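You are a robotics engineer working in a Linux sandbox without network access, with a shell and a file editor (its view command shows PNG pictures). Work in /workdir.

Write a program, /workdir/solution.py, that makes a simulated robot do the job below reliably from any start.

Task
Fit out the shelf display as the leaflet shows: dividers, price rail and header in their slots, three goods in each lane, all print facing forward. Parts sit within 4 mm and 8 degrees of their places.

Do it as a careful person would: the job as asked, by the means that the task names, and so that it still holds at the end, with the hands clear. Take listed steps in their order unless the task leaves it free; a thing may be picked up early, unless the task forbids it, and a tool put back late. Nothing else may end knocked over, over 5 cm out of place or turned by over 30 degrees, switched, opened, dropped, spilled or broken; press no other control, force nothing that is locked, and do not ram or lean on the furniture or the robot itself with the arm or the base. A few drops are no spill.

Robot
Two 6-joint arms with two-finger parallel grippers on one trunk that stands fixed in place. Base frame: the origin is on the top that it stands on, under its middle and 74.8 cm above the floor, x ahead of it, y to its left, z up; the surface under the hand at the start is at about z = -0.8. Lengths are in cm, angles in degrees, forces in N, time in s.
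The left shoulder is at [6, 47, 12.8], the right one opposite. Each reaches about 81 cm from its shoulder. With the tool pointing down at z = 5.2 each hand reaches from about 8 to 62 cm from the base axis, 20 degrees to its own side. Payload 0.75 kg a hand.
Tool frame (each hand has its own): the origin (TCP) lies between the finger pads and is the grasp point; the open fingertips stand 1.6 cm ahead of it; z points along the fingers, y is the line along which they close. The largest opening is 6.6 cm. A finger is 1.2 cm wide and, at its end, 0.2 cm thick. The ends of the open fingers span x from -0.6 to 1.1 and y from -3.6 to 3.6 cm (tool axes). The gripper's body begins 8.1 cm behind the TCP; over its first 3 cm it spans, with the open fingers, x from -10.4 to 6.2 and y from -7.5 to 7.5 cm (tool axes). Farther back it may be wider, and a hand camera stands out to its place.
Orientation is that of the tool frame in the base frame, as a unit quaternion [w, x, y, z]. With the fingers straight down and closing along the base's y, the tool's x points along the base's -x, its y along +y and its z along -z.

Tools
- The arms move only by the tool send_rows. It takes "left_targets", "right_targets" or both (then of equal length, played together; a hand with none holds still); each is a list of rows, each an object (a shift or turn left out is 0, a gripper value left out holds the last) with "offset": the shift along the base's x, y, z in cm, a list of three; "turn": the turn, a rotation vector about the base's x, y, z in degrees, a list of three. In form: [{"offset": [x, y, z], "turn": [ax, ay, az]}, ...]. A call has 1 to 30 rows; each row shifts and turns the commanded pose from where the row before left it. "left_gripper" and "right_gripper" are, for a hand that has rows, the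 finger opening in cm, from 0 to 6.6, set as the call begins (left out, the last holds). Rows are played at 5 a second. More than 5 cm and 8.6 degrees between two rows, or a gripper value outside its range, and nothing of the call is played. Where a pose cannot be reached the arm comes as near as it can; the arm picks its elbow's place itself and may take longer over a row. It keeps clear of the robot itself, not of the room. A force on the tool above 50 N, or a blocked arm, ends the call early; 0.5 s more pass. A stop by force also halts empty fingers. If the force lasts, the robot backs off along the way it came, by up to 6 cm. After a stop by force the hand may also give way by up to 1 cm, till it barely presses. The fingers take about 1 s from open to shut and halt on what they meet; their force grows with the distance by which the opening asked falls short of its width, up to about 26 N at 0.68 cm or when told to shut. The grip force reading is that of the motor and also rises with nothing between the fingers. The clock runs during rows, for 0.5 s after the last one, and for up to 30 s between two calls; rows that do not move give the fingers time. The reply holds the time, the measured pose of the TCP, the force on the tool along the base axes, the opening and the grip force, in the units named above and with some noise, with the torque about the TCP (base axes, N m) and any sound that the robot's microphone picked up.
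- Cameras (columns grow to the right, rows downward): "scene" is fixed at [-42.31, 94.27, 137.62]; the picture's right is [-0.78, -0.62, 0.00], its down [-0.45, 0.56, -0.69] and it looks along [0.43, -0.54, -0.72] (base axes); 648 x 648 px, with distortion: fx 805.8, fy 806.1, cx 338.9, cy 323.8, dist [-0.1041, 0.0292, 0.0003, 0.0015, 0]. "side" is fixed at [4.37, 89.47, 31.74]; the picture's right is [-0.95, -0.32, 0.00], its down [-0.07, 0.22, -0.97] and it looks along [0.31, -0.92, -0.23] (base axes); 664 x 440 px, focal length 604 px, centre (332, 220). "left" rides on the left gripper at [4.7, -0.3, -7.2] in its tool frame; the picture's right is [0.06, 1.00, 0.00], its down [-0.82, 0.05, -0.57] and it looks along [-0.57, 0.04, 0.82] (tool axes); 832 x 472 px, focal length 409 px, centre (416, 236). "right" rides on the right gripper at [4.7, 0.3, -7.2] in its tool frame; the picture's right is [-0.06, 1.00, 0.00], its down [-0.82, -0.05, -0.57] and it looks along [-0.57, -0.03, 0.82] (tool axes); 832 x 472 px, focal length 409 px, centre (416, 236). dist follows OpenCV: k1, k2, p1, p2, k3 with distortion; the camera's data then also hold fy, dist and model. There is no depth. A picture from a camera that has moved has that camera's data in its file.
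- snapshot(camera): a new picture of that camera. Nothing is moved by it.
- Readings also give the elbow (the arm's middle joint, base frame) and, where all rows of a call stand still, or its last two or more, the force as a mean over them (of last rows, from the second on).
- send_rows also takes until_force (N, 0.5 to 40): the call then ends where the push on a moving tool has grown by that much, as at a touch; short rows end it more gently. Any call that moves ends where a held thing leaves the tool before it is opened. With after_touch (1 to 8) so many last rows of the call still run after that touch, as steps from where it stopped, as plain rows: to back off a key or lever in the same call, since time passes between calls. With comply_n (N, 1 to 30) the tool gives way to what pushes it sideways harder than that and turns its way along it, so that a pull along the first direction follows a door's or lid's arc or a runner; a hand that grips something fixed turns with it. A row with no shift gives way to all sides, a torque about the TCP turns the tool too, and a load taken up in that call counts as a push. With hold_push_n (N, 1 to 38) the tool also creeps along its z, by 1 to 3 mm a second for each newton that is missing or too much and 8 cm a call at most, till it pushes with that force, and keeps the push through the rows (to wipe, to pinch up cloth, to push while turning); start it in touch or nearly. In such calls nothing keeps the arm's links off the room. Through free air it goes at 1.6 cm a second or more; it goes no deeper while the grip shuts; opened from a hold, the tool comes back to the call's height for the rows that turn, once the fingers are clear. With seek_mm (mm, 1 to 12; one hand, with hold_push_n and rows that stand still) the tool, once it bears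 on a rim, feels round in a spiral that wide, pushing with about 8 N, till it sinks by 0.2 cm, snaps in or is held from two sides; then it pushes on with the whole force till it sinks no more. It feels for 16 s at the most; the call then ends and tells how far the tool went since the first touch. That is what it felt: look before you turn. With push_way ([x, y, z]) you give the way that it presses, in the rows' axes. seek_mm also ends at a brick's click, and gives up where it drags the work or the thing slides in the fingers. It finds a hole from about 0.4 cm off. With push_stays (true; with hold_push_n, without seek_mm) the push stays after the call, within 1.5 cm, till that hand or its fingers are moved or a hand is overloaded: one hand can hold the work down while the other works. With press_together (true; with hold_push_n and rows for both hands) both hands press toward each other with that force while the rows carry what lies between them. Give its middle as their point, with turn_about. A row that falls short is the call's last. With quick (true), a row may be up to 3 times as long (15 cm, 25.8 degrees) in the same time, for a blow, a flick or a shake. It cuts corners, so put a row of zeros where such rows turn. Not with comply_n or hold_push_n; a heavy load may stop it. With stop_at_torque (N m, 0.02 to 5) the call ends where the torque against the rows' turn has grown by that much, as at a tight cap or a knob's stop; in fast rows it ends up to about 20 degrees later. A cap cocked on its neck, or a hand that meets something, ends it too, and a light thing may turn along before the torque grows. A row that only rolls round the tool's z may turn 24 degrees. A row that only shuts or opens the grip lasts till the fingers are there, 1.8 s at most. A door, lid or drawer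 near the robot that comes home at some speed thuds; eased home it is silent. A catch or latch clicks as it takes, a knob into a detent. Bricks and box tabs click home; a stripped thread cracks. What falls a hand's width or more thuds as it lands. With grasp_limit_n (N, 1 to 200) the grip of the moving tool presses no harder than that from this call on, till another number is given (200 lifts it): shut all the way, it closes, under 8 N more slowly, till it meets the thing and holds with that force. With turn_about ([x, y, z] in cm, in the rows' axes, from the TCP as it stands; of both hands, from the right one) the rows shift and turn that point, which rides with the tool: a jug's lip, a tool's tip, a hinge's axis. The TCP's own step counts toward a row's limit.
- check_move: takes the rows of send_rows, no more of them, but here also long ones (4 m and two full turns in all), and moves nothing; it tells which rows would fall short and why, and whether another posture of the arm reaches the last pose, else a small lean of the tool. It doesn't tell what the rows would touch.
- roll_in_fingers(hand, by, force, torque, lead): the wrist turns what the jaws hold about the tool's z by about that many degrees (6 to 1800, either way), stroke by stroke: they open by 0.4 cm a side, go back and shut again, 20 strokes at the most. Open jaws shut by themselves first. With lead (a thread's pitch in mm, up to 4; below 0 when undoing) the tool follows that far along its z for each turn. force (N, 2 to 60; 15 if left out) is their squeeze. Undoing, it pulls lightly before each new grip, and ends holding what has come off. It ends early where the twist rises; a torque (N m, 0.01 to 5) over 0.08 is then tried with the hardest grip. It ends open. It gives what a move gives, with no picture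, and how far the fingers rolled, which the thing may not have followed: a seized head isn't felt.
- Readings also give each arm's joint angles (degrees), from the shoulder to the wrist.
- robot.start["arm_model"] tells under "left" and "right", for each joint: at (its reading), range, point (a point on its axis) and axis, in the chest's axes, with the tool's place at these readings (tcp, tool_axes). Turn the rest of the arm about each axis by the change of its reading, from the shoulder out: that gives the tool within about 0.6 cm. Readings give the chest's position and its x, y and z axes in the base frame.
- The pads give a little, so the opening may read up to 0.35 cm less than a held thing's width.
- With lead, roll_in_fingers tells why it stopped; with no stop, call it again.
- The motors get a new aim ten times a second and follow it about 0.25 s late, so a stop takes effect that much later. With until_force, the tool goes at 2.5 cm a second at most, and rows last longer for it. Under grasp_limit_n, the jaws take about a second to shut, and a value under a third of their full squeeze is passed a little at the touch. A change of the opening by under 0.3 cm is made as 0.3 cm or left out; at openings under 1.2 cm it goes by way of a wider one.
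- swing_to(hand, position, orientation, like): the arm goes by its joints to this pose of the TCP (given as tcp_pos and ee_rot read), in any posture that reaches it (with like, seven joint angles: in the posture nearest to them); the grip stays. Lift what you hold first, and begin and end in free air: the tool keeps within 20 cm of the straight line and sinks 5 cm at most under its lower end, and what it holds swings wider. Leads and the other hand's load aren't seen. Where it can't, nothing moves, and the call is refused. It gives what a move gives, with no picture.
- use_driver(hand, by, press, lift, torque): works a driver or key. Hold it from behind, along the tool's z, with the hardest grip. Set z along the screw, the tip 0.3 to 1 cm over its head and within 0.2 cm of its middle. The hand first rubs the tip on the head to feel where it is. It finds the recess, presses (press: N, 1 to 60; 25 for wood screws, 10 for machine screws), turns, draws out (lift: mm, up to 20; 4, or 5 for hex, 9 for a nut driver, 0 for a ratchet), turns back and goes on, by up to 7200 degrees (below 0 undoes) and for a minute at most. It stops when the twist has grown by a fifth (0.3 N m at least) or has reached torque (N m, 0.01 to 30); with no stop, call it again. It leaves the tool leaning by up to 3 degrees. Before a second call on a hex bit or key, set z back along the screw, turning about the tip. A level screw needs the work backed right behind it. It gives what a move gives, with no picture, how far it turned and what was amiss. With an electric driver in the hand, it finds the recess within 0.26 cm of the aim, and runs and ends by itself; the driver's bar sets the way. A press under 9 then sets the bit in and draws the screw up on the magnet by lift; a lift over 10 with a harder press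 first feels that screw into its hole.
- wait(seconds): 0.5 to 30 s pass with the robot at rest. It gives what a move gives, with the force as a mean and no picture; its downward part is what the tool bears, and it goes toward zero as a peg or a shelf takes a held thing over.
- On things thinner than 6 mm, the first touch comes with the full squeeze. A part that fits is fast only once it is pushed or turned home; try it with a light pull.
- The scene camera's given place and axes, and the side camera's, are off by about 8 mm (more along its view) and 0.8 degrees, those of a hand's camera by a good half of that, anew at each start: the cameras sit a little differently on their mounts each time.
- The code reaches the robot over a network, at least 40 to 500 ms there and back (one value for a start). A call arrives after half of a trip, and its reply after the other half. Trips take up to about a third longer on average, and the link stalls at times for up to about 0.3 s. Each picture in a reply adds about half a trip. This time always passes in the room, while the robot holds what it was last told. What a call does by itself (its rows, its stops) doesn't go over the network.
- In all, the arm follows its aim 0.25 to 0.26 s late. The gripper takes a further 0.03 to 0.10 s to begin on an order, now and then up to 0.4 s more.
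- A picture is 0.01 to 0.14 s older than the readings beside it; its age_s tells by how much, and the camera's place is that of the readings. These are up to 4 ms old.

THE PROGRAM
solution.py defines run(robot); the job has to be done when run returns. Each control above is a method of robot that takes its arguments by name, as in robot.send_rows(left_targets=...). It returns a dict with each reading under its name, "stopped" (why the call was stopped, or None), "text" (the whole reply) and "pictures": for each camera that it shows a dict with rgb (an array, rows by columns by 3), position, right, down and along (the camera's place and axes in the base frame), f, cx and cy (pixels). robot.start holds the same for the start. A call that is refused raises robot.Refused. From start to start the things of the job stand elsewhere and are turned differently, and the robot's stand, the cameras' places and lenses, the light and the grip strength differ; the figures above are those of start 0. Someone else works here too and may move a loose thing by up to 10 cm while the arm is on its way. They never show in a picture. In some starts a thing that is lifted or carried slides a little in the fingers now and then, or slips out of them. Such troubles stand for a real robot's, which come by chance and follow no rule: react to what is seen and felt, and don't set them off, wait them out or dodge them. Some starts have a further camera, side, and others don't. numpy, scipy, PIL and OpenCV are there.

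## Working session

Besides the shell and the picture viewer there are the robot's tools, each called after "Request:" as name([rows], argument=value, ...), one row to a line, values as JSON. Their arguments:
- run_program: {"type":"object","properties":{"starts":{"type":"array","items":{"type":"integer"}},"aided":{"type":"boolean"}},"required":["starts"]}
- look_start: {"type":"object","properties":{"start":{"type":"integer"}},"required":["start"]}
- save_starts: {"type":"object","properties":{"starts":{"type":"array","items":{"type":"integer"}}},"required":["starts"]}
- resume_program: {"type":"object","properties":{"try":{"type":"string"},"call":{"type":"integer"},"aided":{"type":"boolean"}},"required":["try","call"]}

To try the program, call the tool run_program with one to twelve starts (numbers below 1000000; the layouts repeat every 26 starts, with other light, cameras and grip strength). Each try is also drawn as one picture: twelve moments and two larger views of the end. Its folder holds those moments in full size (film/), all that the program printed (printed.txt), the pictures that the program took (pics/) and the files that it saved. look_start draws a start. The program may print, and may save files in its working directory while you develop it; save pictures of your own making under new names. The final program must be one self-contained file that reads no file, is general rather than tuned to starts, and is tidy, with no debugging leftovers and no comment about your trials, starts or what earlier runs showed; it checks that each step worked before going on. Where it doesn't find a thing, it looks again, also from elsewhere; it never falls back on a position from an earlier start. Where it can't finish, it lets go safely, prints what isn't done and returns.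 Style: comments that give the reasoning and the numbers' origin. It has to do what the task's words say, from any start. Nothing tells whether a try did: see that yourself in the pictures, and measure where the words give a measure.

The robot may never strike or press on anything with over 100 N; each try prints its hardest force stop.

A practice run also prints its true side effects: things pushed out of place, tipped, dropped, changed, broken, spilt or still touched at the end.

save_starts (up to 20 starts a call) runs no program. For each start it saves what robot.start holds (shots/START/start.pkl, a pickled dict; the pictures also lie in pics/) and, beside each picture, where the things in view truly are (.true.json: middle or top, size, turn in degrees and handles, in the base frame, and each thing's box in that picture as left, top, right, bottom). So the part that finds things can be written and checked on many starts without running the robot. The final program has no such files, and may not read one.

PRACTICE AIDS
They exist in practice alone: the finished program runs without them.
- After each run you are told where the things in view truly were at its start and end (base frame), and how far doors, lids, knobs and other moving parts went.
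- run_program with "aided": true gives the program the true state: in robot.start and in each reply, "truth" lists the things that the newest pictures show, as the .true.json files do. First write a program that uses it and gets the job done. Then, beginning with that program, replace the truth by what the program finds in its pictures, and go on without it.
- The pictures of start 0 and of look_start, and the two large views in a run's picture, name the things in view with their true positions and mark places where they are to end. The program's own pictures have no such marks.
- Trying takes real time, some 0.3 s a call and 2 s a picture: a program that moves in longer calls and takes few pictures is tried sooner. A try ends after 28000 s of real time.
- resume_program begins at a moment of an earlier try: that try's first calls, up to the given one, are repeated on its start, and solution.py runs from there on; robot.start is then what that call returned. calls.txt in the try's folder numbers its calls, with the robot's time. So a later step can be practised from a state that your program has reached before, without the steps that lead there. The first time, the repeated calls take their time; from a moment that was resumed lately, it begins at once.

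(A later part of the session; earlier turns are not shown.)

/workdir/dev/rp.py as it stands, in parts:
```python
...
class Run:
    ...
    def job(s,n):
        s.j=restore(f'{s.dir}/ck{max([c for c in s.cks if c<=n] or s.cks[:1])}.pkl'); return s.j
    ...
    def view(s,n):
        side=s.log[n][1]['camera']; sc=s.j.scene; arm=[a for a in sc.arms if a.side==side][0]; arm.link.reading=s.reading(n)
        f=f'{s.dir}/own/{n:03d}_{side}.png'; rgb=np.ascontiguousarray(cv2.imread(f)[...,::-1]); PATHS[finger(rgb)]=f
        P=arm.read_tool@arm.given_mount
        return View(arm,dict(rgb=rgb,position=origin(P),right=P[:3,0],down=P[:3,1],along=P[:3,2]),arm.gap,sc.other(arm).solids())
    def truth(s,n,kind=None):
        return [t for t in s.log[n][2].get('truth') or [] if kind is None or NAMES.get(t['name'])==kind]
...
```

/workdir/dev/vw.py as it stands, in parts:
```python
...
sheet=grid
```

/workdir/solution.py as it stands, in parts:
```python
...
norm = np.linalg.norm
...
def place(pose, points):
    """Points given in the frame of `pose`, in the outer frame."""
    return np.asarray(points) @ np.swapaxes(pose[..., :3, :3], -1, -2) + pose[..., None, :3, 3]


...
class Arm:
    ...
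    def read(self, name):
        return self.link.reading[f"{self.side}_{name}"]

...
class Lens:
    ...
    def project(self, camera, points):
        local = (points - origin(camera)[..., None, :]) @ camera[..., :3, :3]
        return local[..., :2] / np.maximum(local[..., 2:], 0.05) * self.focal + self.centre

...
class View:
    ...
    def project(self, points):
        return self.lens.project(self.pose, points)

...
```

```bash
cd /workdir/dev; cat src/k_work.py src/l_job.py
```

```text
# ---------------------------------------------------------------------------
# Handling the parts.
# ---------------------------------------------------------------------------

# Grip forces in N. The box is a light carton, so it gets less than the 7 N that dent soft things. Can and bottle
# are firm and heavier, and would swivel in so light a grip. The panels are solid and get all that the fingers have.
SQUEEZE = {BOX: 6, CAN: 18, BOTTLE: 18, **dict.fromkeys(PANELS, 200)}
# Where to try a panel's tabs, across and along the slots, in steps as wide as their bevelled tips forgive.
PROBES = ((0, 0), (0, 0), (0.2, 0), (-0.2, 0), (0, 0.25), (0, -0.25), (0.4, 0), (-0.4, 0),
          *itertools.product((0.2, -0.2), (0.25, -0.25)), (0, 0.5), (0, -0.5))


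class Worker:
    def __init__(self, scene, mover):
        self.scene, self.mover = scene, mover

    def overhead(self, arm, tool):
        """The tool pose straight above `tool` that is higher than the goods, or the highest that the arm can have."""
        scene, tools = self.scene, shift(z=np.arange(22.0)) @ tool
        joints = np.nan_to_num(arm.joints_for(tools))
        rooms = arm.room(joints, scene.obstacles(arm.load), arm.gap)
        possible = np.cumprod((joint_room(joints) > 0) & (rooms > min(rooms[0], 1) - 0.4)).sum()
        centres, radii = hand_balls(tools, arm.gap, arm.load_balls)
        clear = np.minimum((centres[..., Z] - radii).min(-1) - origin(scene.bench)[Z] - BOTTLE.height * scene.scale,
                           room_among(scene.parts(arm.load), centres, radii))
        return tools[min(max(possible - 1, 0), (clear < MARGIN).sum())]

    def come_over(self, arm, tool):
        top = self.overhead(arm, tool)
        self.mover.make_room(arm, blend(tool, top, [0, 0.5, 1]))
        self.mover.go(arm, arm.joints_for(top))

    def rise(self, arm):
        """Lift the hand straight up, slowly as long as it is among other things."""
        start, top = arm.tool, self.overhead(arm, arm.tool)
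        if stride(start, top) > 5:
            arm.glide(shift(z=4) @ start, 0.6, free=False)
        if stride(start, top) > 0:
            arm.glide(top, 1.5, free=False)

    def close_on(self, thing, grip):
        arm, before = grip.arm, grip.arm.gap
        arm.grip(0, grasp_limit_n=SQUEEZE[thing.kind])
        if not arm.grips(grip.width):
            arm.grip(before)
            raise Setback(f"the fingers found no hold on a {thing.kind.name}")
        arm.load, arm.hold = thing, squared(inverse(arm.tool) @ thing.pose, grip.grasp)
        arm.grip_used, arm.tipped = grip, 0.0

    def recover(self):
        """After a setback, feel what the hands still hold and lift them clear."""
        arms = self.scene.arms
        arms[0].link.call("wait", seconds=1.5)  # fingers that have lost their load shut within this time
        for arm in arms:
            if arm.load is not None and not arm.grips(arm.grip_used.width):
                self.scene.lose(arm.load)
                arm.load = None
        for arm in arms:
            with suppress(Setback):
                self.rise(arm)

    def last_look(self, arm, thing):
        """Check from just before the thing that it is still there; this also cancels the arm's own error."""
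        view, screens, known = self.mover.snap(arm), self.scene.screens(thing), thing.pose
        if view.sees(thing.outline(known), screens).mean() > 0.2:
            if thing.fit([view], MEASURED, screens) < 0.9 * thing.least_agreement or apart(thing.pose, known) > 0.9:
                thing.pose = known
                raise Setback(f"a {thing.kind.name} has moved")

    def take(self, thing, grip):
        """Come down over the thing, look at it once more from 3.5 cm above its top, and grip it."""
        arm, tool = grip.arm, thing.pose @ grip.grasp
        # The fingers open so far that they have as much room to the thing as to its neighbours.
        gaps = np.minimum(grip.width + np.array([1.7, 1.25, 0.8]), WIDEST)
        rooms = arm.room(arm.joints_for(np.array([tool] * 3)), self.scene.obstacles(thing), gaps)
        arm.grip(gaps[np.minimum(rooms, (gaps - grip.width) / 2).argmax()])
        self.come_over(arm, tool)
        height = thing.outline(thing.pose)[:, Z].max() + 3.5 - origin(tool)[Z]
        if origin(arm.tool)[Z] > origin(tool)[Z] + height + 1:
            arm.glide(shift(z=height) @ tool, 1.5)
        self.last_look(arm, thing)
        thing.home, tool = thing.pose, thing.pose @ grip.grasp
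        way = np.eye(3)[Z] - tool[Z, Y] * tool[:3, Y]  # along the pads, as steeply as can be
        arm.settle(shift(*way / way[Z] * min(height - 1, origin(arm.tool)[Z] - origin(tool)[Z])) @ tool, within=0.2)
        arm.settle(tool)
        self.close_on(thing, grip)

    def pick(self, thing, grip):
        self.take(thing, grip)
        self.rise(grip.arm)
        if thing.fallen:  # taken off its middle, it may swing down
            self.check_hold(grip.arm)

    def nudge(self, good, grip, goal):
        """Shift a good that stands nearly right. Over so short a way, the arm's own errors cancel."""
        change = goal @ inverse(good.pose)
        self.take(good, grip)
        self.land(grip.arm, change @ good.home)

    def release(self, arm, pose):
        """Open only a little, as the goods in a lane stand about 5 mm apart."""
        gap = arm.grip_used.width + (1.3 if arm.load.kind in PANELS else 0.7)
        arm.load.pose, arm.load = pose, None
        arm.grip(gap)

    def hand_over(self, thing, plan):
        giver, taker = plan.first.arm, plan.second.arm
        tool = plan.station @ inverse(giver.hold)
        self.mover.make_room(giver, tool[None])
        self.mover.go(giver, giver.joints_for(tool))
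        self.check_hold(giver)
        self.mover.go(taker, taker.joints_for(thing.pose @ plan.second.grasp @ shift(z=-BACK_OFF)))
        self.last_look(taker, thing)
        taker.grip(2.0)
        taker.settle(thing.pose @ plan.second.grasp)
        self.close_on(thing, plan.second)
        self.release(giver, thing.pose)
        giver.glide(giver.tool @ shift(z=-BACK_OFF), 0.8, free=False)

    def watch(self, arm, points, tools):
        """Have the other hand look at the arm's load, from where it won't be in the way of these tool poses."""
        thing, other = arm.load, self.scene.other(arm)
        keep_off = [solid.grown(1) for tool in tools for solid in arm.solids(arm.joints_for(tool))]
        front = heading(thing.pose) + 180
        for spread in (50 if thing.kind in GOODS else 180, 180):
            if views := self.mover.look(other, points, (17, 36), elevation=(15, 60), subject=thing, keep_off=keep_off,
                                        azimuth=(front - spread, front + spread)):
                return views
        return []

    def measure_hold(self, arm, views, carried=True):
        """Find how the load sits in the hand. It can slide and swivel between the pads, but do little else."""
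        thing, hold = arm.load, squared(arm.hold, arm.grip_used.grasp)
        pads, slides, flat = inverse(hold) @ shift(*PAD), np.array([0, -1.3, 1.3]), thing.kind in PANELS
        tilt = 0.1 if flat else 0.4  # a sheet lies truer between the pads than a good does
        sunk, free = (likely_steps([0.6, 0.06, 0.6, tilt, swivel, 0.4], pads) for swivel in (0.5, 6))
        sunk[:3, Y] *= 0.15 if flat else 1
        # Mostly a load just sinks a little, so anything else has to fit clearly better. The hand's own camera,
        # which looks along the load, can't tell that alone.
        guesses = [(sunk, shift(z=slides)), (free, shift(y=slides) if flat else shift(z=slides))]
        if carried:  # only on the way can it have swung far
            guesses.append((free, pads @ turn(Y, np.arange(-84, 85, 12)) @ inverse(pads)))
        needed = thing.least_agreement
        for spread, starts in guesses if len(views) > 1 else guesses[:1]:
            thing.pose = arm.tool @ hold
            edges = thing.locate(views, spread, self.scene.screens(thing), starts).edges
            if edges > needed:
                arm.hold, needed = inverse(arm.tool) @ thing.pose, edges + 0.08
        thing.pose = arm.tool @ arm.hold

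    def check_hold(self, arm):
        self.measure_hold(arm, [self.mover.snap(arm)] + self.watch(arm, arm.load.outline(arm.load.pose), []))

    def bring(self, arm, goal, entry):
        """Carry the load to `entry`, above its goal, and measure its hold. Gives the arms that see it."""
        thing, tool = arm.load, goal @ inverse(arm.hold)

        def insist_on_hold():  # or else the hand may no longer fit where it was to go
            if stride(tool, goal @ inverse(arm.hold)) > 3:
                raise Setback(f"the {thing.kind.name} has swivelled in the fingers")

        self.come_over(arm, shift(z=origin(goal)[Z] - origin(entry)[Z]) @ entry @ inverse(arm.hold))
        if thing.kind in GOODS and arm.tipped > 18:  # its weight may have swung it out over what stands below
            self.check_hold(arm)
            insist_on_hold()
        arm.glide(entry @ inverse(arm.hold), 1.5)
        points = np.vstack([thing.outline(thing.pose), thing.outline(goal)])
        views = self.watch(arm, points, [tool, self.overhead(arm, tool)]) + [self.mover.snap(arm)]
        self.measure_hold(arm, views)
        insist_on_hold()
        return [view.arm for view in views]

    def put(self, arm, pose, within=0.12):
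        arm.settle(pose @ inverse(arm.hold), origin(arm.hold), within)

    def roomiest(self, good, goal):
        """The pose near `goal` at which the good keeps farthest from its neighbours, as they really stand."""
        x, y = grid(*[np.linspace(-0.6, 0.6, 13)] * 2)
        skin = place(shift(x, y, 0.5) @ goal, good.kind.shape.edges[::3, :3] * good.scale)
        # Brushing past another good does no harm, while landing on the rim of a panel stops it.
        cramp = sum(np.exp(-solid.distance(skin).min(-1) / 0.25) * (4 if solid.half.min() < 1 else 1)
                    for solid in self.scene.screens(good) if solid.distance(origin(goal)) < 6)
        return (shift(x, y) @ goal)[np.argmin(cramp + 0.3 * (x**2 + y**2))]

    def set_down(self, arm, goal):
        """Stand the load at `goal`. It comes down where there is most room and moves over only at the last."""
        scene, good = self.scene, arm.load
        spot, ahead = self.roomiest(good, goal), -2.0 * scene.display[:2, X] * (apart(goal, scene.display) < 10)
        # Until its hold has been measured, it keeps ahead of the row behind it, or above a row on either side.
        entry = shift(*ahead, 7.5) @ spot
        if room_among(scene.parts(good), good.outline(entry), 0) < 0.3:
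            ahead, entry = 0 * ahead, shift(z=good.kind.height * good.scale + 1) @ spot
        self.bring(arm, goal, entry)
        self.put(arm, shift(*0.2 * ahead, 5.8) @ spot, 0.2)  # just over the dividers
        self.put(arm, shift(z=3.5) @ spot)  # just over the price rail
        self.put(arm, shift(z=0.8) @ spot, 0.5)
        self.land(arm, goal)

    def land(self, arm, goal):
        """Aim while the good still hangs free, then go a little past the touch, so that it is not dropped."""
        self.put(arm, shift(z=0.4) @ goal)
        self.lower(arm, goal, -0.15)
        self.release(arm, goal)
        self.rise(arm)

    def let_down(self, arm):
        """The last resort for a load that has no place to go: lower it onto what lies below, and let go there."""
        tools, solids = shift(z=-np.arange(0, 45, 0.25)) @ arm.tool, self.scene.around(arm)
        joints = np.nan_to_num(arm.joints_for(tools))
        rooms = np.minimum(arm.room(joints, solids, arm.gap), room_among(solids, arm.load.outline(tools @ arm.hold), 0))
        arm.glide(tools[np.argmin((rooms > 0.2) & (joint_room(joints) > 0))], 0.6, free=False)
        self.release(arm, arm.load.pose)
        self.rise(arm)

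    def insert(self, arm, goal):
        """Feel for the slots with a panel's tabs and press it home."""
        panel = arm.load
        tab = -panel.kind.bottom * panel.scale
        # It comes down a little aside: a divider ends 1 mm before the back bar, and the others pass the dividers' ends.
        aside = self.scene.display[:3, X] * (1 if panel.kind is HEADER else -1)
        beside = shift(*0.6 * aside) @ goal @ shift(0.6 * (panel.kind is DIVIDER))
        watchers = self.bring(arm, goal, beside @ shift(z=tab + 1.7))
        # The cameras may misjudge its height by half a tab. Beside the slots the tabs are sure to land on top,
        # so the height that is felt there is the one to count from.
        self.touch_down(arm, beside @ shift(z=tab))
        goal, landed = goal @ shift(z=difference(goal, panel.pose)[Z] - tab), origin(arm.tool)[Z]
        for misses, spot in enumerate(goal @ shift(*np.transpose(PROBES))):
            arm.glide(shift(z=max(tab + 1 - difference(goal, panel.pose)[Z], 0)) @ arm.tool, 0.5, free=False)
            self.put(arm, shift(*0.45 * aside) @ spot @ shift(z=tab + 0.6), 0.2)
            if misses:  # they may have changed the hold, which shows truly only once the arm no longer presses
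                self.measure_again(arm, watchers)
            if hand_balls(spot @ inverse(arm.hold), arm.gap)[0][:, Z].min() < origin(beside)[Z] - 0.2:
                raise Setback(f"the {panel.kind.name} has slid so far up that the fingertips would land first")
            self.put(arm, spot @ shift(z=tab + 0.35), 0.08)
            self.lower(arm, spot, tab - 0.75)
            if (difference(goal, panel.pose)[Z] < tab - 0.3 and self.press_home(arm, spot, watchers)
                    and origin(arm.tool)[Z] < landed - 0.75 * tab):
                arm.glide(arm.tool, free=False)
                self.release(arm, panel.pose)
                self.rise(arm)
                return
        raise Setback(f"the tabs of the {panel.kind.name} miss their slots")

    def touch_down(self, arm, pose):
        """Lower the load past `pose` until the hand clearly stays behind its aim, which tells that it stands."""
        self.put(arm, pose @ shift(z=0.6), 0.2)
        for depth in (0.55, 0.85):
            self.lower(arm, pose, -depth)
            if difference(pose, arm.load.pose)[Z] > 0.15 - depth:
                return
        raise Setback(f"the tabs of the {arm.load.kind.name} are not felt where they should be")

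    def lower(self, arm, pose, height):
        """Aim the load at this height over `pose`. The arm presses with some 15 N for each cm that it falls short."""
        arm.glide(pose @ shift(z=height) @ inverse(arm.hold), 0.2, free=False)

    def measure_again(self, arm, watchers):
        self.measure_hold(arm, [self.mover.snap(each) for each in watchers], carried=False)

    def press_home(self, arm, goal, watchers):
        """Press the panel down until the cameras see it seated; tells whether its tabs are well in."""
        panel = arm.load
        for press in (0.5, 0.8):  # a harder press would only slide it in the fingers
            self.lower(arm, goal, -press)
            self.measure_again(arm, watchers)
            standing_out = (panel.outline(panel.pose) - panel.outline(goal))[:, Z].max()
            if not 0.25 < standing_out < 0.6:  # seated, or a tab stands on top, where pressing can't help
                break
        return standing_out < 0.6


# ---------------------------------------------------------------------------
# The job, in the leaflet's order.
# ---------------------------------------------------------------------------

ROWS = (5.13, 0.0, -5.13)  # three goods share a divider's length
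# The leaflet has the bottles on the left, the cans in the middle and the boxes on the right.
# The can goes in last in each row: the fingers reach it over its lower neighbours, but not them past it.
LANES = ((BOX, -LANE), (BOTTLE, LANE), (CAN, 0.0))
# Each step: the kind of part, then x, y, z and heading of its place in the display.
STEPS = ([(DIVIDER, 0, y, 0, 90) for y in DIVIDER_LINES] + [(RAIL, RAIL_LINE, 0, 0, 0)]
         + [(kind, x, y, 0, 0) for x in ROWS for kind, y in LANES] + [(HEADER, HEADER_LINE, 0, BACK_BAR_HEIGHT, 0)])
ROUNDS = 24  # a step takes two or three rounds of looking and acting when all goes well


class Job:
    def __init__(self, robot):
        link = Link(robot)
        self.scene = Scene([Arm(link, "left"), Arm(link, "right")])
        self.mover, self.planner = Mover(self.scene), Planner(self.scene)
        self.finder, self.worker = Finder(self.scene, self.mover), Worker(self.scene, self.mover)
        self.done = {}  # the part that each finished step has put in place
        self.misses = Counter()  # how often each step's part was found a little off its place
        self.reviewed = False  # whether all goods have been looked over since anything was last handled

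    def goal(self, step):
        return self.scene.display @ shift(*np.multiply(step[1:4], self.scene.scale)) @ turn(Z, step[4])

    def error(self, thing, step):
        """How far the thing is off its place, as a share of the 4 mm and 8 degrees allowed."""
        off = difference(self.goal(step), thing.pose) * [1, 1, 0.5, 1, 1, 1]  # heights are measured half as well
        # A panel with one tab out of its slot stands more than 4 degrees askew in its own plane.
        askew = abs(off[3 + X]) / 3 if thing.kind in PANELS else 0
        return max(norm(off[:3]) / 0.4, norm(off[3:]) / 8, askew)

    def in_place(self, thing, step):
        """Whether the thing can be left as it stands.

        The measuring is itself good to a millimetre, so goods get half of what is allowed at
        first, and more each time that shifting them has not helped. Panels are set by their slots.
        """
        share = (0.95 if thing.kind in PANELS else 0.5) + 0.05 * self.misses[step] + 0.15 * (step in self.done)
        return thing in self.scene.things and self.error(thing, step) < share

    def loads(self):
        return [thing for thing in self.scene.things if self.scene.holder(thing)]

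    def spares(self, *kinds):
        return [thing for thing in self.scene.things if thing.kind in kinds and thing not in self.done.values()]

    def choose(self, kind, goal):
        spares = [load for load in self.loads() if load.kind is kind] or self.spares(kind)
        for thing in spares:
            if thing.fallen or apart(thing.pose, goal) < 3 or len(spares) == 1:
                return thing
        return min(spares, key=lambda thing: self.planner.plan(thing, goal).cost)

    def convey(self, thing, goal):
        """Take the thing one stage on its way to `goal`: pick it up, hand it over, or put it down."""
        plan, arm = self.planner.plan(thing, goal), self.scene.holder(thing)
        if not np.isfinite(plan.cost):
            raise Setback(f"there is no way to get a {thing.kind.name} to its place")
        end = thing.pose if arm is None else goal if plan.second is None else plan.station
        nearly = plan.second is None and stride(thing.pose, goal) < 6 and apart(thing.pose, goal) < 1.5
        self.reviewed = False
        try:
            if arm is None and thing.kind in GOODS and nearly:
                self.worker.nudge(thing, plan.first, goal)
            elif arm is None:
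                self.worker.pick(thing, plan.first)
            elif thing.kind in GOODS:
                self.worker.set_down(arm, end)
            elif plan.second is None:
                self.worker.insert(arm, end)
            else:
                self.worker.hand_over(thing, plan)
        except Setback:
            self.planner.failures.append((plan.first.arm, end @ plan.first.grasp))
            raise

    def advance(self, step):
        """Check whether the step is done, and if not, bring its part a stage nearer to its place."""
        goal = self.goal(step)
        thing = self.choose(step[0], goal)
        for load in self.loads():
            wanted = load is thing and np.isfinite(self.planner.plan(load, goal).cost)
            return self.convey(load, goal) if wanted else self.put_away(load)
        self.finder.inspect(thing)
        if self.in_place(thing, step):
            self.done[step], thing.placed = thing, True
            return
        self.misses[step] += apart(thing.pose, goal) < 1
        self.finder.catch_up()
        if self.error(thing, step) > 1 and (good := self.planner.blocker(thing, goal, self.spares(*GOODS))):
            self.finder.inspect(good)
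            siding = self.planner.siding(good, good.pose, thing.pose, goal)
            self.convey(good, siding)
            self.convey(good, siding)
        else:
            self.convey(thing, goal)

    def put_away(self, load):
        """Take a load a stage back: a panel to where it came from, a good to a free spot."""
        self.convey(load, load.home if load.kind in PANELS else self.planner.siding(load))

    def next_step(self):
        """The first step that is not done, or None. One whose part has been pushed out of place is to be done again."""
        if not self.loads():
            if len(self.done) >= len(STEPS) - 1 and not self.reviewed:  # before the header is in the way, and after
                self.finder.review()
                self.reviewed = True
            self.finder.catch_up()
            self.done = {step: thing for step, thing in self.done.items() if self.in_place(thing, step)}
        return next((step for step in STEPS if step not in self.done), None)

    def persist(self, action, *arguments):
        """Try the action again after each setback, four times at most."""
        for _ in range(3):
            try:
                return action(*arguments)
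            except Setback:
                self.worker.recover()
        return action(*arguments)

    def fit_out(self):
        self.persist(self.finder.survey)
        rounds, trouble = Counter(), "a part does not stay in its place"
        while rounds[len(self.done)] < ROUNDS:
            rounds[len(self.done)] += 1
            try:
                if (step := self.next_step()) is None:
                    return
                self.advance(step)
            except Setback as setback:
                trouble = setback
                self.worker.recover()
        raise Setback(trouble)

    def empty_hands(self):
        for _ in range(3):  # a panel may have to change hands on the way
            for load in self.loads():
                self.put_away(load)

    def leave(self):
        """End with empty hands, high and clear of the display."""
        with suppress(Setback):
            self.persist(self.empty_hands)
        for arm in self.scene.arms:
            with suppress(Setback):
                if arm.load is not None:
                    self.worker.let_down(arm)
                self.persist(self.mover.park, arm)


def run(robot):
    job = Job(robot)
    try:
        job.fit_out()
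        print("The display is fitted out.")
    except Setback as trouble:
        left = Counter(step[0].name for step in STEPS if step not in job.done)
        print(f"Stopped, as {trouble}. Not in place:", ", ".join(f"{count} x {name}" for name, count in left.items()))
    job.leave()
```

```bash
cd /workdir/dev; cat src/d_view.py; cat src/b_solid.py; cat vw.py; ls ../runs/043_start0/own | tail -12; tail -15 ../runs/043_start0/out.txt | cut -c1-200
```

```text
# ---------------------------------------------------------------------------
# Pictures. All measuring is done with the two hand cameras: at the display, a
# pixel of the fixed scene camera spans 2 mm.
# ---------------------------------------------------------------------------

# Corners of a finger's outline as its own camera sees it, in tool axes with y counted from
# the pad: outer knee, outer tip, the two ends of the pad's front edge, inner knee.
# They were triangulated from pictures at several openings.
FINGER_OUTLINE = np.array([[1.914, 2.497, -3.7], [0.851, 0.166, 1.6], [1.08, 0.0, 1.58],
                           [-0.131, -0.011, 1.561], [-2.007, 0.508, -3.7]])

# Tints as hue, its spread and the least saturation. They hold once the colour cast is taken
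# out, for which the grey fingers serve; the table then stays under a saturation of 0.25.
BLUE, GREEN, ORANGE, YELLOW, RED = (208, 28, 0.36), (132, 36, 0.3), (22, 14, 0.42), (49, 11, 0.42), (0, 24, 0.36)
WHITE = ()


class Lens:
    """A hand camera's pinhole model, and the part of its picture that the fingers leave free."""

    def __init__(self, picture):
        self.focal = np.array([picture["f"], picture.get("fy", picture["f"])])
        # The given centre counts from a pixel's corner, array indices from its middle.
        self.centre = np.array([picture["cx"], picture["cy"]]) - 0.5
        self.size = np.array(picture["rgb"].shape[1::-1])
        self.matrix = np.array([[self.focal[0], 0, self.centre[0]], [0, self.focal[1], self.centre[1]], [0, 0, 1]])
        self.balance = np.ones(3, np.float32)

    def project(self, camera, points):
        local = (points - origin(camera)[..., None, :]) @ camera[..., :3, :3]
        return local[..., :2] / np.maximum(local[..., 2:], 0.05) * self.focal + self.centre

    def rays(self, pixels):
        return unit(np.c_[(pixels - self.centre) / self.focal, np.ones(len(pixels))])

    def free_area(self, mount, gap):
        free = np.zeros(self.size[::-1], np.uint8)
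        free[3:-3, 3:-3] = 1
        blade = np.vstack([FINGER_OUTLINE, [[-2.3, 0.5, -5], [-2, 2.7, -5]]])
        knee = np.array(list(itertools.product([-2.3, 2.6], [0.3, 2.7], [-4, -6])))
        for side, part in itertools.product((1, -1), (blade, knee)):
            corners = self.project(mount, (part + [0, gap / 2, 0]) * [1, side, 1])
            hull = cv2.convexHull(corners.round().astype(np.int32))
            cv2.fillConvexPoly(free, hull, 0)
            cv2.polylines(free, [hull], True, 0, 11)
        return free.astype(bool)

    def within(self, area, pixels):
        column, row = np.moveaxis(np.clip(pixels + 0.5, 0, self.size - 1).astype(int), -1, 0)
        return area[row, column]


class View:
    """One picture of a hand camera; `in_front` are the solids of the other arm at that moment."""

    def __init__(self, arm, picture, gap, in_front):
        self.arm, self.lens, self.gap, self.in_front = arm, arm.lens, gap, in_front
        self.rgb = np.ascontiguousarray(picture["rgb"])
        if "dist" in picture:
            self.rgb = cv2.undistort(self.rgb, self.lens.matrix, np.asarray(picture["dist"], float))
        self.joints = drawn_joints(arm.shoulder, picture_pose(picture) @ inverse(arm.given_mount))
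        self.reckon_pose()

    def reckon_pose(self):
        self.pose = self.arm.tool_at(self.joints) @ self.arm.mount

    @cached_property
    def area(self):
        return self.lens.free_area(self.arm.mount, self.gap)

    def project(self, points):
        return self.lens.project(self.pose, points)

    def sees(self, points, solids=()):
        seen = self.lens.within(self.area, self.project(points))
        seen[seen] = in_sight([*solids, *self.in_front], origin(self.pose), points[seen])
        return seen

    def colours(self, pixels):
        flat = pixels.reshape(-1, 2)
        # cv2.remap wants a 2-D map with fewer than 2^15 columns.
        padded = np.resize(flat, (len(flat) // 1024 + 1, 1024, 2)).astype(np.float32)
        found = cv2.remap(self.rgb, padded, None, cv2.INTER_LINEAR, borderMode=cv2.BORDER_REPLICATE)
        return found.reshape(-1, 3)[:len(flat)].reshape(*pixels.shape[:-1], 3) * self.lens.balance

    def finger_colour(self):
        x, side, z = grid([0.2, 0.5, 0.8], [-1, 1], [0.8, 1.0, 1.2])
        return self.colours(self.lens.project(self.arm.mount, np.c_[x, side * self.gap / 2, z])).mean(0)

    def tinted(self, tint):
        """For each pixel of the picture at half size, how much it has the tint."""
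        small = cv2.resize(self.rgb, None, fx=0.5, fy=0.5, interpolation=cv2.INTER_AREA)
        like = likeness(small * self.lens.balance, tint)
        if tint == WHITE:  # of a white panel only the lit top stands out, as a narrow bright line
            light = small.min(2)
            around = cv2.morphologyEx(light, cv2.MORPH_OPEN, np.ones((8, 8))) + 1.0
            like *= np.clip((light / around - 1.08) / 0.17, 0, 1)
        return like

    def cross_sections(self, camera, points, tangents, steps):
        """Colours at these steps, in pixels, across the projected edges; also the edges' pixels and normals.

        Seen in the picture, an edge's inner side is on the right of its tangent; it comes first.
        """
        pixels = self.lens.project(camera, points)
        along = unit(self.lens.project(camera, points + 0.01 * tangents) - pixels)
        normals = np.stack([along[:, 1], -along[:, 0]], -1)
        lines = pixels[:, None] + steps[:, None] * normals[:, None]
        strips = lines + np.array([-1, 0, 1])[:, None, None, None] * along[:, None]
        return self.colours(strips).mean(0), pixels, normals


def picture_pose(picture):
    pose = shift(*picture["position"])
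    axes = np.array([picture["right"], picture["down"], picture["along"]]).T
    pose[:3, :3] = Rotation.from_matrix(axes).as_matrix()
    return pose


def along_edge(start, end, count, inset=0.1):
    """Points along an edge, clear of its corners, each with the edge's direction."""
    start, end = np.asarray(start, float), np.asarray(end, float)
    share = np.linspace(inset, 1 - inset, count)[:, None]
    return np.hstack([start + share * (end - start), np.tile(unit(end - start), (count, 1))])


def slope(profiles):
    """The change a pixel along profiles that are sampled every half pixel."""
    return 2 * ndimage.gaussian_filter1d(profiles, 1.3, axis=1, order=1, mode="nearest")


def likeness(rgb, tint):
    """How much colours have the tint, from 0 to 1. The limits are soft, and near black the hue is only grain."""
    hue, saturation, value = np.moveaxis(cv2.cvtColor(rgb.astype(np.float32), cv2.COLOR_RGB2HSV), -1, 0)
    if tint == WHITE:
        return np.clip((0.36 - saturation) / 0.16, 0, 1)
    middle, spread, least = tint
    shares = (saturation - least) / 0.14 + 0.5, (spread - np.abs(wrap(hue - middle))) / 6 + 0.5, value / 15 - 1
    return np.clip(shares, 0, 1).prod(0)


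# ---------------------------------------------------------------------------
# Room for moving and seeing: whatever stands still is a set of rounded blocks,
# whatever moves is a set of balls.
# ---------------------------------------------------------------------------

FAR = 3.0  # clearances beyond this are not told apart


class Solid:
    """A block with the given half sizes whose upright edges are rounded by `radius`."""

    def __init__(self, pose, half, radius=0.0):
        self.pose, self.centre, self.axes = pose, origin(pose), pose[:3, :3]
        self.half, self.radius = np.asarray(half, float), radius
        self.extent = np.abs(self.axes) @ self.half

    @classmethod
    def spanning(cls, pose, xs, ys, zs, radius=0.0):
        low, high = np.array([xs, ys, zs], float).T
        return cls(pose @ shift(*(low + high) / 2), (high - low) / 2, radius)

    def moved(self, pose):
        return Solid(pose @ self.pose, self.half, self.radius)

    def grown(self, margin):
        return Solid(self.pose, self.half + margin, self.radius)

    def balls(self):
        """Overlapping balls, as rows of x, y, z and radius, that about fill the block."""
        thick = self.half.min()
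        inner = self.half - thick
        counts = np.round(2 * inner / max(1.3 * thick, 2.0)).astype(int) + 1
        centres = np.stack(grid(*(np.linspace(-a, a, n) * (n > 1) for a, n in zip(inner, counts))), -1)
        # They are somewhat thicker than the block, so as to cover most of its edges too.
        return np.c_[place(self.pose, centres), np.full(len(centres), 1.15 * thick + 0.25)]

    def distance(self, points):
        over = np.abs((points - self.centre) @ self.axes) - self.half
        a, b, high = over[..., 0] + self.radius, over[..., 1] + self.radius, over[..., 2]
        flat = np.hypot(np.maximum(a, 0), np.maximum(b, 0)) + np.minimum(np.maximum(a, b), 0) - self.radius
        return np.hypot(np.maximum(flat, 0), np.maximum(high, 0)) + np.minimum(np.maximum(flat, high), 0)

    def hides(self, eye, points):
        """Whether the lines of sight from `eye` to `points` pass through the block."""
        start = (eye - self.centre) @ self.axes
        way = (points - eye) @ self.axes + 1e-9
        first, second = (-self.half - start) / way, (self.half - start) / way
        enter, leave = np.minimum(first, second).max(-1), np.maximum(first, second).min(-1)
        enter, leave = np.maximum(enter, 0), np.minimum(leave, 1)
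        hidden = enter < leave
        if self.radius:
            middle = eye + (points - eye) * ((enter + leave) / 2)[..., None]
            hidden &= self.distance(middle) < 0.1
        return hidden


def room_among(solids, centres, radii):
    """The least gap between the solids and each of the sets of balls in `centres`."""
    points = centres.reshape(-1, 3)
    radius = np.broadcast_to(radii, centres.shape[:-1]).ravel()
    columns, reach = points.T.copy(), radius + FAR
    gaps = np.full(len(points), FAR)
    for solid in solids:
        near = np.flatnonzero(np.abs(columns[Y] - solid.centre[Y]) < solid.extent[Y] + reach)
        for axis in (Z, X):
            near = near[np.abs(columns[axis, near] - solid.centre[axis]) < solid.extent[axis] + reach[near]]
        if len(near):
            gaps[near] = np.minimum(gaps[near], solid.distance(points[near]) - radius[near])
    return gaps.reshape(centres.shape[:-1]).min(-1)


def in_sight(solids, eye, points):
    free = np.ones(np.broadcast_shapes(eye.shape, points.shape)[:-1], bool)
    ends = np.vstack([eye.reshape(-1, 3), points])
    low, high = ends.min(0), ends.max(0)
    for solid in solids:
        if (solid.centre + solid.extent > low).all() and (solid.centre - solid.extent < high).all():
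            free &= ~solid.hides(eye, points)
    return free
import numpy as np, cv2
from PIL import Image
def grid(ims,name,cols=2,scale=1,labels=None):
    ims=[np.ascontiguousarray(i if i.ndim==3 else np.dstack([i]*3)).astype(np.uint8) for i in ims]
    if scale!=1: ims=[cv2.resize(i,None,fx=scale,fy=scale,interpolation=cv2.INTER_AREA if scale<1 else cv2.INTER_CUBIC) for i in ims]
    H=max(i.shape[0] for i in ims);W=max(i.shape[1] for i in ims)
    rows=-(-len(ims)//cols); o=np.zeros((rows*H,cols*W,3),np.uint8)
    for k,i in enumerate(ims):
        i=i.copy()
        if labels is not None: cv2.putText(i,str(labels[k]),(4,16),0,0.55,(255,0,255),2)
        o[k//cols*H:k//cols*H+i.shape[0],k%cols*W:k%cols*W+i.shape[1]]=i
    Image.fromarray(o).save(f'/workdir/view/{name}.png')
sheet=grid
096_left.png
100_left.png
104_left.png
119_left.png
122_left.png
124_left.png
126_left.png
128_left.png
130_left.png
132_left.png
134_left.png
135_scene.png
 130-130     locate divider<33.99 10.13 0.76 h86.8 l0.0> [119_left,122_left,124_left,126_left,128_left,130_left] #(6, 6) [35] #(7, 4, 4) -> [0.132,-0.779,0.000,False] <34.12 10.92 0.94 h91.1 l0.3> 
 130-130     locate divider<34.07 8.53 0.76 h92.8 l0.0> [119_left,122_left,124_left,126_left,128_left,130_left] #(6, 6) [35] #(7, 4, 4) -> [0.080,-0.730,0.000,False] <33.41 8.62 0.79 h94.9 l0.1> 
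 130-130     locate divider<27.21 25.81 0.76 h98.8 l0.0> [119_left,122_left,124_left,126_left,128_left,130_left] #(6, 6) [35] #(7, 4, 4) -> [0.667,0.853,0.000,True] <27.33 28.04 0.71 h92.9 l0.2> 
 130-130    discover divider [[-22.232,7.768],[4.070,34.070]] [119_left,122_left,124_left,126_left,128_left,130_left] -> None (1.7s)
 130-132    look left #(14, 3) [26,42] -> [132_left] 
 132-134    look left #(13, 3) [26,42] -> [134_left] 
 134-134     likely_poses divider [[-22.232,7.768],[4.070,34.070]] -> #(7500, 4, 4) 
 134-134     locate divider<34.19 6.13 0.76 h86.8 l0.0> [8] #(6, 6) [35] #(7, 4, 4) -> [0.120,-0.695,-0.053,False] <36.42 4.55 0.99 h92.3 l0.2> 
 134-134     locate divider<33.99 10.13 0.76 h86.8 l0.0> [8] #(6, 6) [35] #(7, 4, 4) -> [0.139,-0.781,0.000,False] <34.39 11.21 0.90 h89.1 l0.1> 
 134-134     locate divider<34.05 8.93 0.76 h98.8 l0.0> [8] #(6, 6) [35] #(7, 4, 4) -> [0.107,-0.769,0.000,False] <33.27 9.22 0.92 h109.4 l0.4> 
 134-134     locate divider<34.11 7.73 0.76 h98.8 l0.0> [8] #(6, 6) [35] #(7, 4, 4) -> [0.086,-0.751,-0.169,False] <37.73 5.80 0.84 h98.8 l0.2> 
 134-134    discover divider [[-22.232,7.768],[4.070,34.070]] [8] -> None (2.0s)
 116-135   search [divider] [[-22.232,7.768],[4.070,34.070]] [] 3 -> !! Enough() (7.2s)
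 116-135  catch_up  -> !! Enough() (7.2s)
calls 135 t 389.6 real 350 cpu 45
```

```bash
cd /workdir/dev; python3 build.py - >/dev/null 2>&1; cp solution_v038.py ../solution.py; cat build.py; cat > p1.py <<'E'
from rp import *
ims=[];labs=[]
for s in range(12):
    R=Run(f'043_start{s}'); txt=open(R.dir+'/out.txt').read(); n=int(re.findall(r'LOST (\d+)',txt)[0]); j=R.job(n)
    lost=j.scene.lost[0]
    ns=[k for k in sorted(R.log) if k>n and R.log[k][0]=='snapshot' and R.log[k][1]['camera']!='scene']
    last=max(R.log)
    T=[t for t in R.truth(last,lost.kind.name)]
    known=[place(t.pose,[[0,0,2]])[0] for t in j.scene.things if t.kind is lost.kind]
    T=[t for t in T if not known or min(norm(k-t['centre']) for k in known)>1.5 or t['tilt']>15]
    print(s,n,ns,[{k:v for k,v in t.items() if k not in('box',)} for t in T][:1])
    if not T: continue
    c=np.array(T[0]['centre'],float)
    best=sorted(ns,key=lambda k:norm(R.view(k).project(c[None])[0]-[416,170]))[:1]
    for k in best:
        v=R.view(k); p=v.project(c[None])[0].astype(int)
        x=np.clip(p[0]-160,0,832-320);y=np.clip(p[1]-130,0,472-260)
        ims.append(v.rgb[y:y+260,x:x+320]);labs.append(f'{s}:{k}')
sheet(ims,'a',4,1.25,labs)
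E
python3 p1.py
```

```text
"""build.py [dev-main]: concatenates src into dev/builds/bNNN.py and writes solution.py"""
import sys,glob,os,hashlib
src=''.join(open(f).read() for f in sorted(glob.glob('/workdir/dev/src/*.py')))
open('/workdir/dev/sol.py','w').write(src)
if len(sys.argv)>1:
    if sys.argv[1]=='-': sys.exit()
    open('/workdir/solution.py','w').write(open('/workdir/dev/shim.py').read()+open(sys.argv[1]).read())
else: open('/workdir/solution.py','w').write(src)
print(src.count('\n'),'lines')
0 116 [119, 122, 124, 126, 128, 130, 132, 134] [{'name': 'shelf divider', 'centre': [23.5, 17.9, -0.6], 'size': [15.6, 0.3, 6.2], 'yaw': -7.0, 'tilt': 90, 'foot_top_z': [-0.8, -0.5]}]
1 127 [129, 131, 135, 138, 141, 143, 145, 149] [{'name': 'shelf divider', 'centre': [21.8, -3.9, 0.6], 'size': [14.6, 0.3, 5.8], 'yaw': 8.0, 'tilt': 89, 'foot_top_z': [-0.6, 1.7]}]
2 182 [184, 186, 189] [{'name': 'shelf divider', 'centre': [36.3, -5.5, 1.0], 'size': [14.6, 0.3, 5.8], 'yaw': -10.0, 'tilt': 90, 'foot_top_z': [0.9, 1.1]}]
3 225 [228, 231, 233, 235, 238, 240, 242, 244] [{'name': 'shelf divider', 'centre': [32.8, 9.8, 1.6], 'size': [16.0, 0.3, 6.3], 'yaw': 4.0, 'tilt': 90, 'foot_top_z': [1.5, 1.8]}]
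4 263 [266, 268, 271, 273, 275, 277, 279, 283, 285] [{'name': 'price rail', 'centre': [25.8, 2.0, -0.5], 'size': [20.7, 0.3, 4.0], 'yaw': -75.0, 'tilt': 90, 'foot_top_z': [-0.6, -0.3]}]
5 282 [285, 287, 290, 292] [{'name': 'price rail', 'centre': [43.6, 11.2, 1.9], 'size': [22.0, 0.3, 4.2], 'yaw': -71.0, 'tilt': 56, 'foot_top_z': [-0.7, 4.5]}]
6 60 [62, 64, 67, 69, 72, 74, 76] [{'name': 'shelf divider', 'centre': [14.5, 11.0, -0.3], 'size': [16.0, 0.3, 6.3], 'yaw': -33.0, 'tilt': 90, 'foot_top_z': [-0.4, -0.1]}]
7 145 [147, 149, 151, 153, 156, 159] [{'name': 'shelf divider', 'centre': [30.9, -2.3, 4.9], 'size': [15.1, 0.3, 6.0], 'yaw': 13.0, 'tilt': 4, 'foot_top_z': [1.3, 8.4]}]
8 181 [184, 187, 189, 191, 193, 195, 197] [{'name': 'shelf divider', 'centre': [35.9, 15.6, 0.1], 'size': [14.6, 0.3, 5.8], 'yaw': 13.0, 'tilt': 72, 'foot_top_z': [-1.0, 1.2]}]
9 225 [228, 231, 233, 237, 239] [{'name': 'shelf divider', 'centre': [32.8, 6.9, 1.6], 'size': [15.6, 0.3, 6.2], 'yaw': 1.0, 'tilt': 90, 'foot_top_z': [1.5, 1.8]}]
10 273 [276, 278, 280, 282, 284, 287] [{'name': 'price rail', 'centre': [25.7, -1.0, 3.0], 'size': [19.4, 0.3, 3.7], 'yaw': -81.0, 'tilt': 0, 'foot_top_z': [1.2, 4.9]}]
11 256 [259, 261, 263, 265, 267, 269] [{'name': 'price rail', 'centre': [44.4, 6.3, 0.0], 'size': [20.6, 0.3, 3.9], 'yaw': 102.0, 'tilt': 90, 'foot_top_z': [-0.2, 0.1]}]
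```

View /workdir/view/a.png

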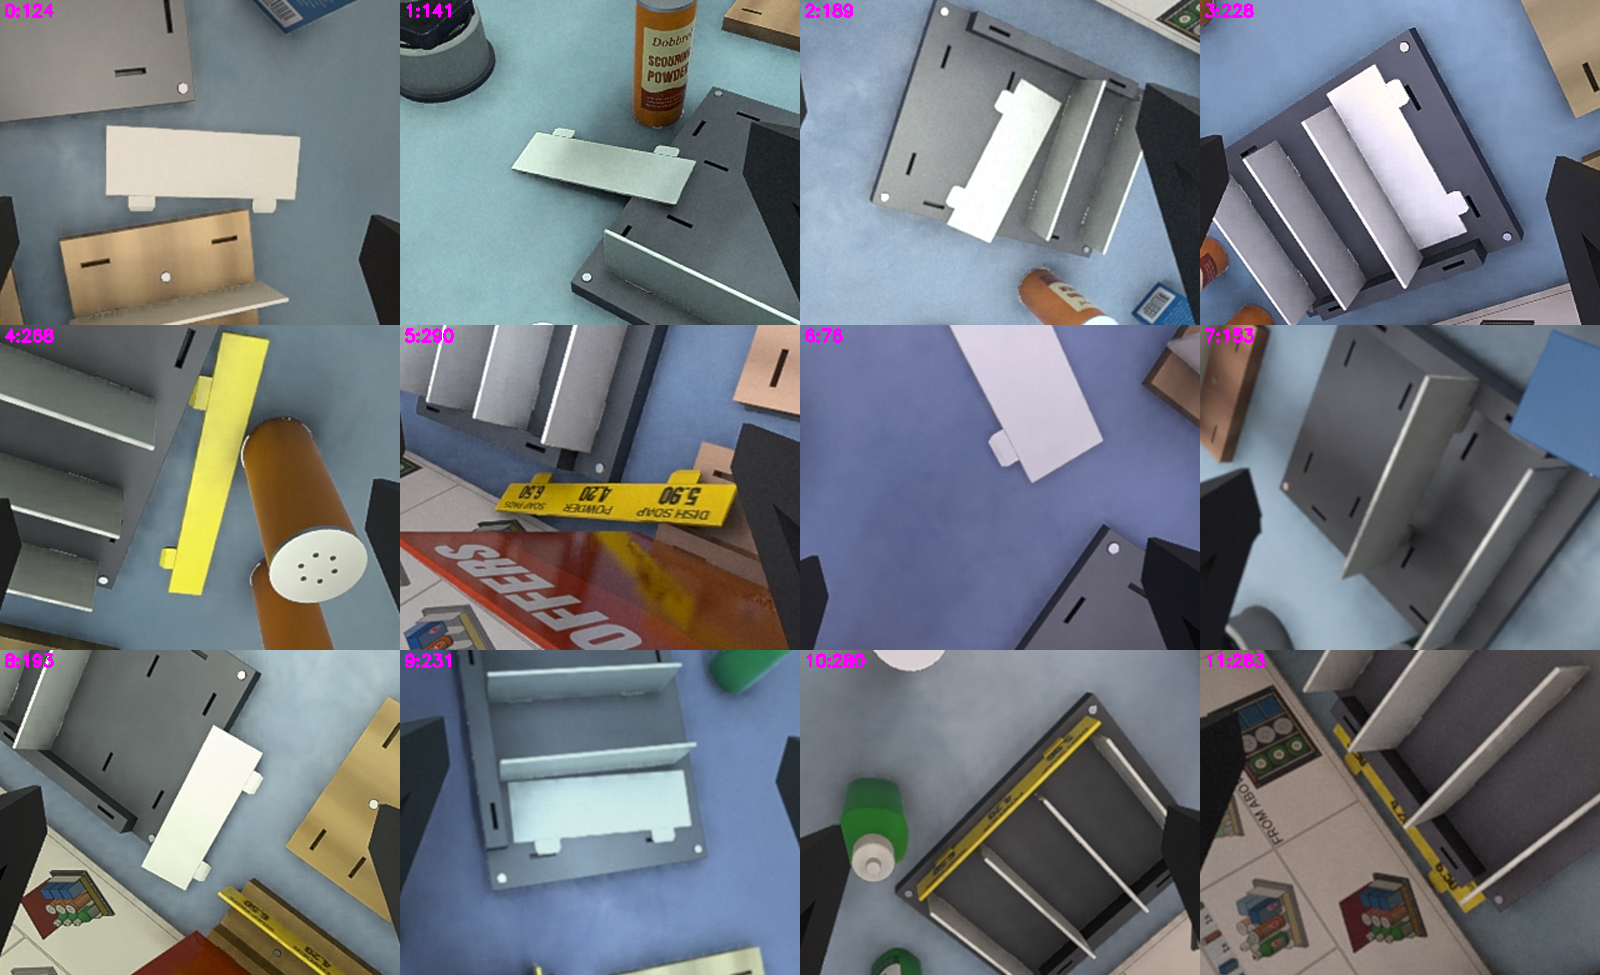

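```bash
cd /workdir/dev; grep -n "PAD\b" src/c_arm.py | head -3; sed -n '/^def hand_balls/,/^def /p;/^def hand_solids/,/^class /p' src/c_arm.py | head -50; grep -n -B1 -A12 "^FINGER_\|^HAND" src/c_arm.py | head -40; sed -n '/    def send/,$p' src/c_arm.py
```

```text
9:PAD = np.array([0.35, 0, 0.7])  # the middle of the pads in tool axes, between the TCP and the fingertips
def hand_balls(tool, gap, load=None):
    """Centres and radii of the balls around the hand, and around a load whose balls are given in tool axes."""
    body = LINK_BALLS[2] if load is None else np.vstack([LINK_BALLS[2], load])
    finger = FINGER_POINTS + np.multiply.outer(gap, [[0, 0.5, 0]])
    centres = np.concatenate([place(tool, part) for part in (body[:, :3], finger, finger * [1, -1, 1])], -2)
    return centres, np.pad(body[:, 3], (0, 2 * len(FINGER_POINTS)))


def hand_solids(tool, gap):
def hand_solids(tool, gap):
    solids = [solid.moved(tool) for solid in LINK_SOLIDS[2]]
    sections = np.vstack([np.linspace(*FINGER_SECTIONS[:2], 4), FINGER_SECTIONS[2]])
    for side, (thin, (z, back, front, _, outer)) in itertools.product((1, -1), zip(sections, sections[1:])):
        across = sorted((side * gap / 2, side * (gap / 2 + outer)))
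        solids.append(Solid.spanning(tool, (back, front), across, (z, thin[0])))
    return solids


def outreach(joints):
    """How far upper arm and forearm reach out sideways, as shares of their lengths."""
    return np.sin(np.radians(np.stack([joints[..., 1] + UPPER_SLANT, joints[..., 1] + joints[..., 2]], -1)))


def joint_room(joints):
    """How many degrees the joints keep from their limits; below zero where they can't be had."""
    # With the hand rolled far round, its bracket meets the forearm before the wrist's own limit.
    bracket = JOINT_HIGH[4] - 0.6 * (np.abs(joints[..., 5]) - 125) - joints[..., 4]
    # Right over the shoulder, the wrist's place no longer tells the robot which way the arm is to face.
    outward = 60 * (outreach(joints).sum(-1) - 0.25)
    room = np.min([np.minimum(joints - JOINT_LOW, JOINT_HIGH - joints).min(-1), bracket, outward], 0)
    return np.nan_to_num(room, nan=-90.0)


def eased(length, top_speed):
    """Shares of the way at which the rows end, with a gentle start and stop."""
    steps = np.arange(int(length / top_speed) + 3) + 1.0
    steps = np.minimum(np.minimum(steps, steps[::-1]), 3)
    return np.cumsum(steps) / steps.sum()


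class Setback(Exception):
22-# Cross sections of a finger: z, its x range, and its y range counted from the pad.
23:FINGER_SECTIONS = np.array([(1.58, -0.15, 1.1, 0.0, 0.2), (-3.7, -2.2, 2.6, 0.3, 2.6), (-7.0, -2.3, 2.7, 0.3, 2.7)])
24-
25-
26-def finger_points():
27-    """Points along the long edges of the finger on the +y side."""
28-    sections = np.vstack([np.linspace(*FINGER_SECTIONS[:2], 8), np.linspace(*FINGER_SECTIONS[1:], 3)[1:]])
29-    return np.array([(x, y, z) for z, back, front, inner, outer in sections for x, y in
30-                     ((back, inner), (back, outer), ((back + front) / 2, outer), (front, outer), (front, inner))])
31-
32-
33-LINK_SOLIDS = [[Solid.spanning(np.eye(4), *ranges) for on, *ranges in ARM_BLOCKS if on == link] for link in range(3)]
34-LINK_BALLS = [np.vstack([solid.balls() for solid in solids]) for solids in LINK_SOLIDS]
35-SHOULDER = Solid.spanning(np.eye(4), (-3.5, 3.5), (-5.5, 5.5), (-4, 30), 2.0)
36:FINGER_POINTS = finger_points()
37-
38-
39-def hand_balls(tool, gap, load=None):
40-    """Centres and radii of the balls around the hand, and around a load whose balls are given in tool axes."""
41-    body = LINK_BALLS[2] if load is None else np.vstack([LINK_BALLS[2], load])
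42-    finger = FINGER_POINTS + np.multiply.outer(gap, [[0, 0.5, 0]])
43-    centres = np.concatenate([place(tool, part) for part in (body[:, :3], finger, finger * [1, -1, 1])], -2)
44-    return centres, np.pad(body[:, 3], (0, 2 * len(FINGER_POINTS)))
45-
46-
47-def hand_solids(tool, gap):
48-    solids = [solid.moved(tool) for solid in LINK_SOLIDS[2]]
    def send(self, aims, gap=None, **options):
        """Play rows that take the robot's commanded pose through `aims`."""
        # Out of a press, the commanded pose may have more than a row's length to come back.
        aims = [*blend(self.aim, aims[0], np.linspace(0, 1, int(stride(self.aim, aims[0]) / 4.5) + 2)[1:]), *aims[1:]]
        rows = [{"offset": (origin(after) - origin(before)).tolist(), "turn": rotation_between(before, after).tolist()}
                for before, after in zip([self.aim, *aims], aims)]
        if gap is not None:
            options[f"{self.side}_gripper"] = float(np.clip(gap, 0, WIDEST))
        for first in range(0, len(rows), 30):  # as many as a call takes
            self.link.call("send_rows", **{f"{self.side}_targets": rows[first:first + 30]}, **options)
            self.aim = aims[:first + 30][-1]
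            if self.load is not None:
                self.load.pose = self.tool @ self.hold
            # After a stop, or rows that fell short, the robot counts on from about where the tool is.
            if self.link.reading["stopped"] or "as far as the arm can" in self.link.reading["text"]:
                self.aim, self.aim_known = self.read_tool, False
                raise Setback(f"the {self.side} arm stopped: {self.link.reading['stopped'] or 'out of reach'}")

    def play(self, path, free=True):
        """Take the joints through `path`, a row each; `free` says that nothing will be touched."""
        if joint_room(path).min() < min(joint_room(self.joints), 0) - 2:
            raise Setback(f"the {self.side} arm cannot reach that far")
        start = self.joints
        steps = np.diff(np.vstack([start, path]), axis=0)
        # A joint with next to nothing to do is left in the middle of its friction band.
        push = np.clip(steps * len(path) / self.lag.jitter, -1, 1)
        aims = link_poses(self.drawn, path + self.lag.lead(push, path))[2]
        if self.load is not None:
            self.tipped = max(self.tipped, lean(self.tool_at(path) @ self.hold).max())
        self.send([*aims, aims[-1], aims[-1]])  # two still rows let it come to rest before it is read
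        self.lag.unsettle(0.02 + 0.01 * norm(steps.sum(0)[1:5]))
        if free and not self.pressed:
            stuck = np.abs(self.joints - start) < 0.02  # such a joint lacks more than its short way tells
            self.lag.learn(push[-1], path[-1] - self.joints + 0.12 * stuck * push[-1], path[-1, 2])

    def sweep(self, joints, speed):
        """Go straight in joint space, `speed` cm a row at most."""
        if not self.aim_known:
            with suppress(Setback):
                self.reset_aim()
        start = self.joints
        tools = self.tool_at(np.linspace(start, joints, 9))
        length = 8 * stride(tools[:-1], tools[1:]).max()
        self.play(start + eased(length, speed)[:, None] * (joints - start))

    def glide(self, tool, speed=1.0, free=True):
        """Take the tool along a straight line."""
        self.play(self.joints_for(blend(self.tool, tool, eased(stride(self.tool, tool), speed))), free)

    def settle(self, tool, point=(0, 0, 0), within=0.1):
        """Glide to `tool`, and mend what is left until `point`, which rides with it, is in place."""
        lag, misses = copy.deepcopy(self.lag), []
        while len(misses) < 6:
            misses.append((place(self.tool, [point]) - place(tool, [point])) * [1, 1, 0.6])
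            if (norm(misses[-1]) < within * (0.9 + 0.1 * len(misses))
                    and norm(rotation_between(self.tool, tool)) < 0.7 + 3 * within):
                return
            # In free air mending moves end within 2 mm or so, now on this side and now on that.
            lasting = min(norm(np.mean(misses[-3:], 0)), norm(misses[-1])) if len(misses) > 3 else 0
            if lasting > 0.6 or self.pressed and (lasting > 0.25 or len(misses) > 1 and norm(misses[-1]) > 0.6):
                self.lag = lag
                raise Setback(f"something holds the {self.side} hand up")
            self.glide(tool)

    def grip(self, gap, **options):
        self.send([self.aim], gap, **options)
        self.lag.unsettle(0.2)  # a load may have come or gone
```

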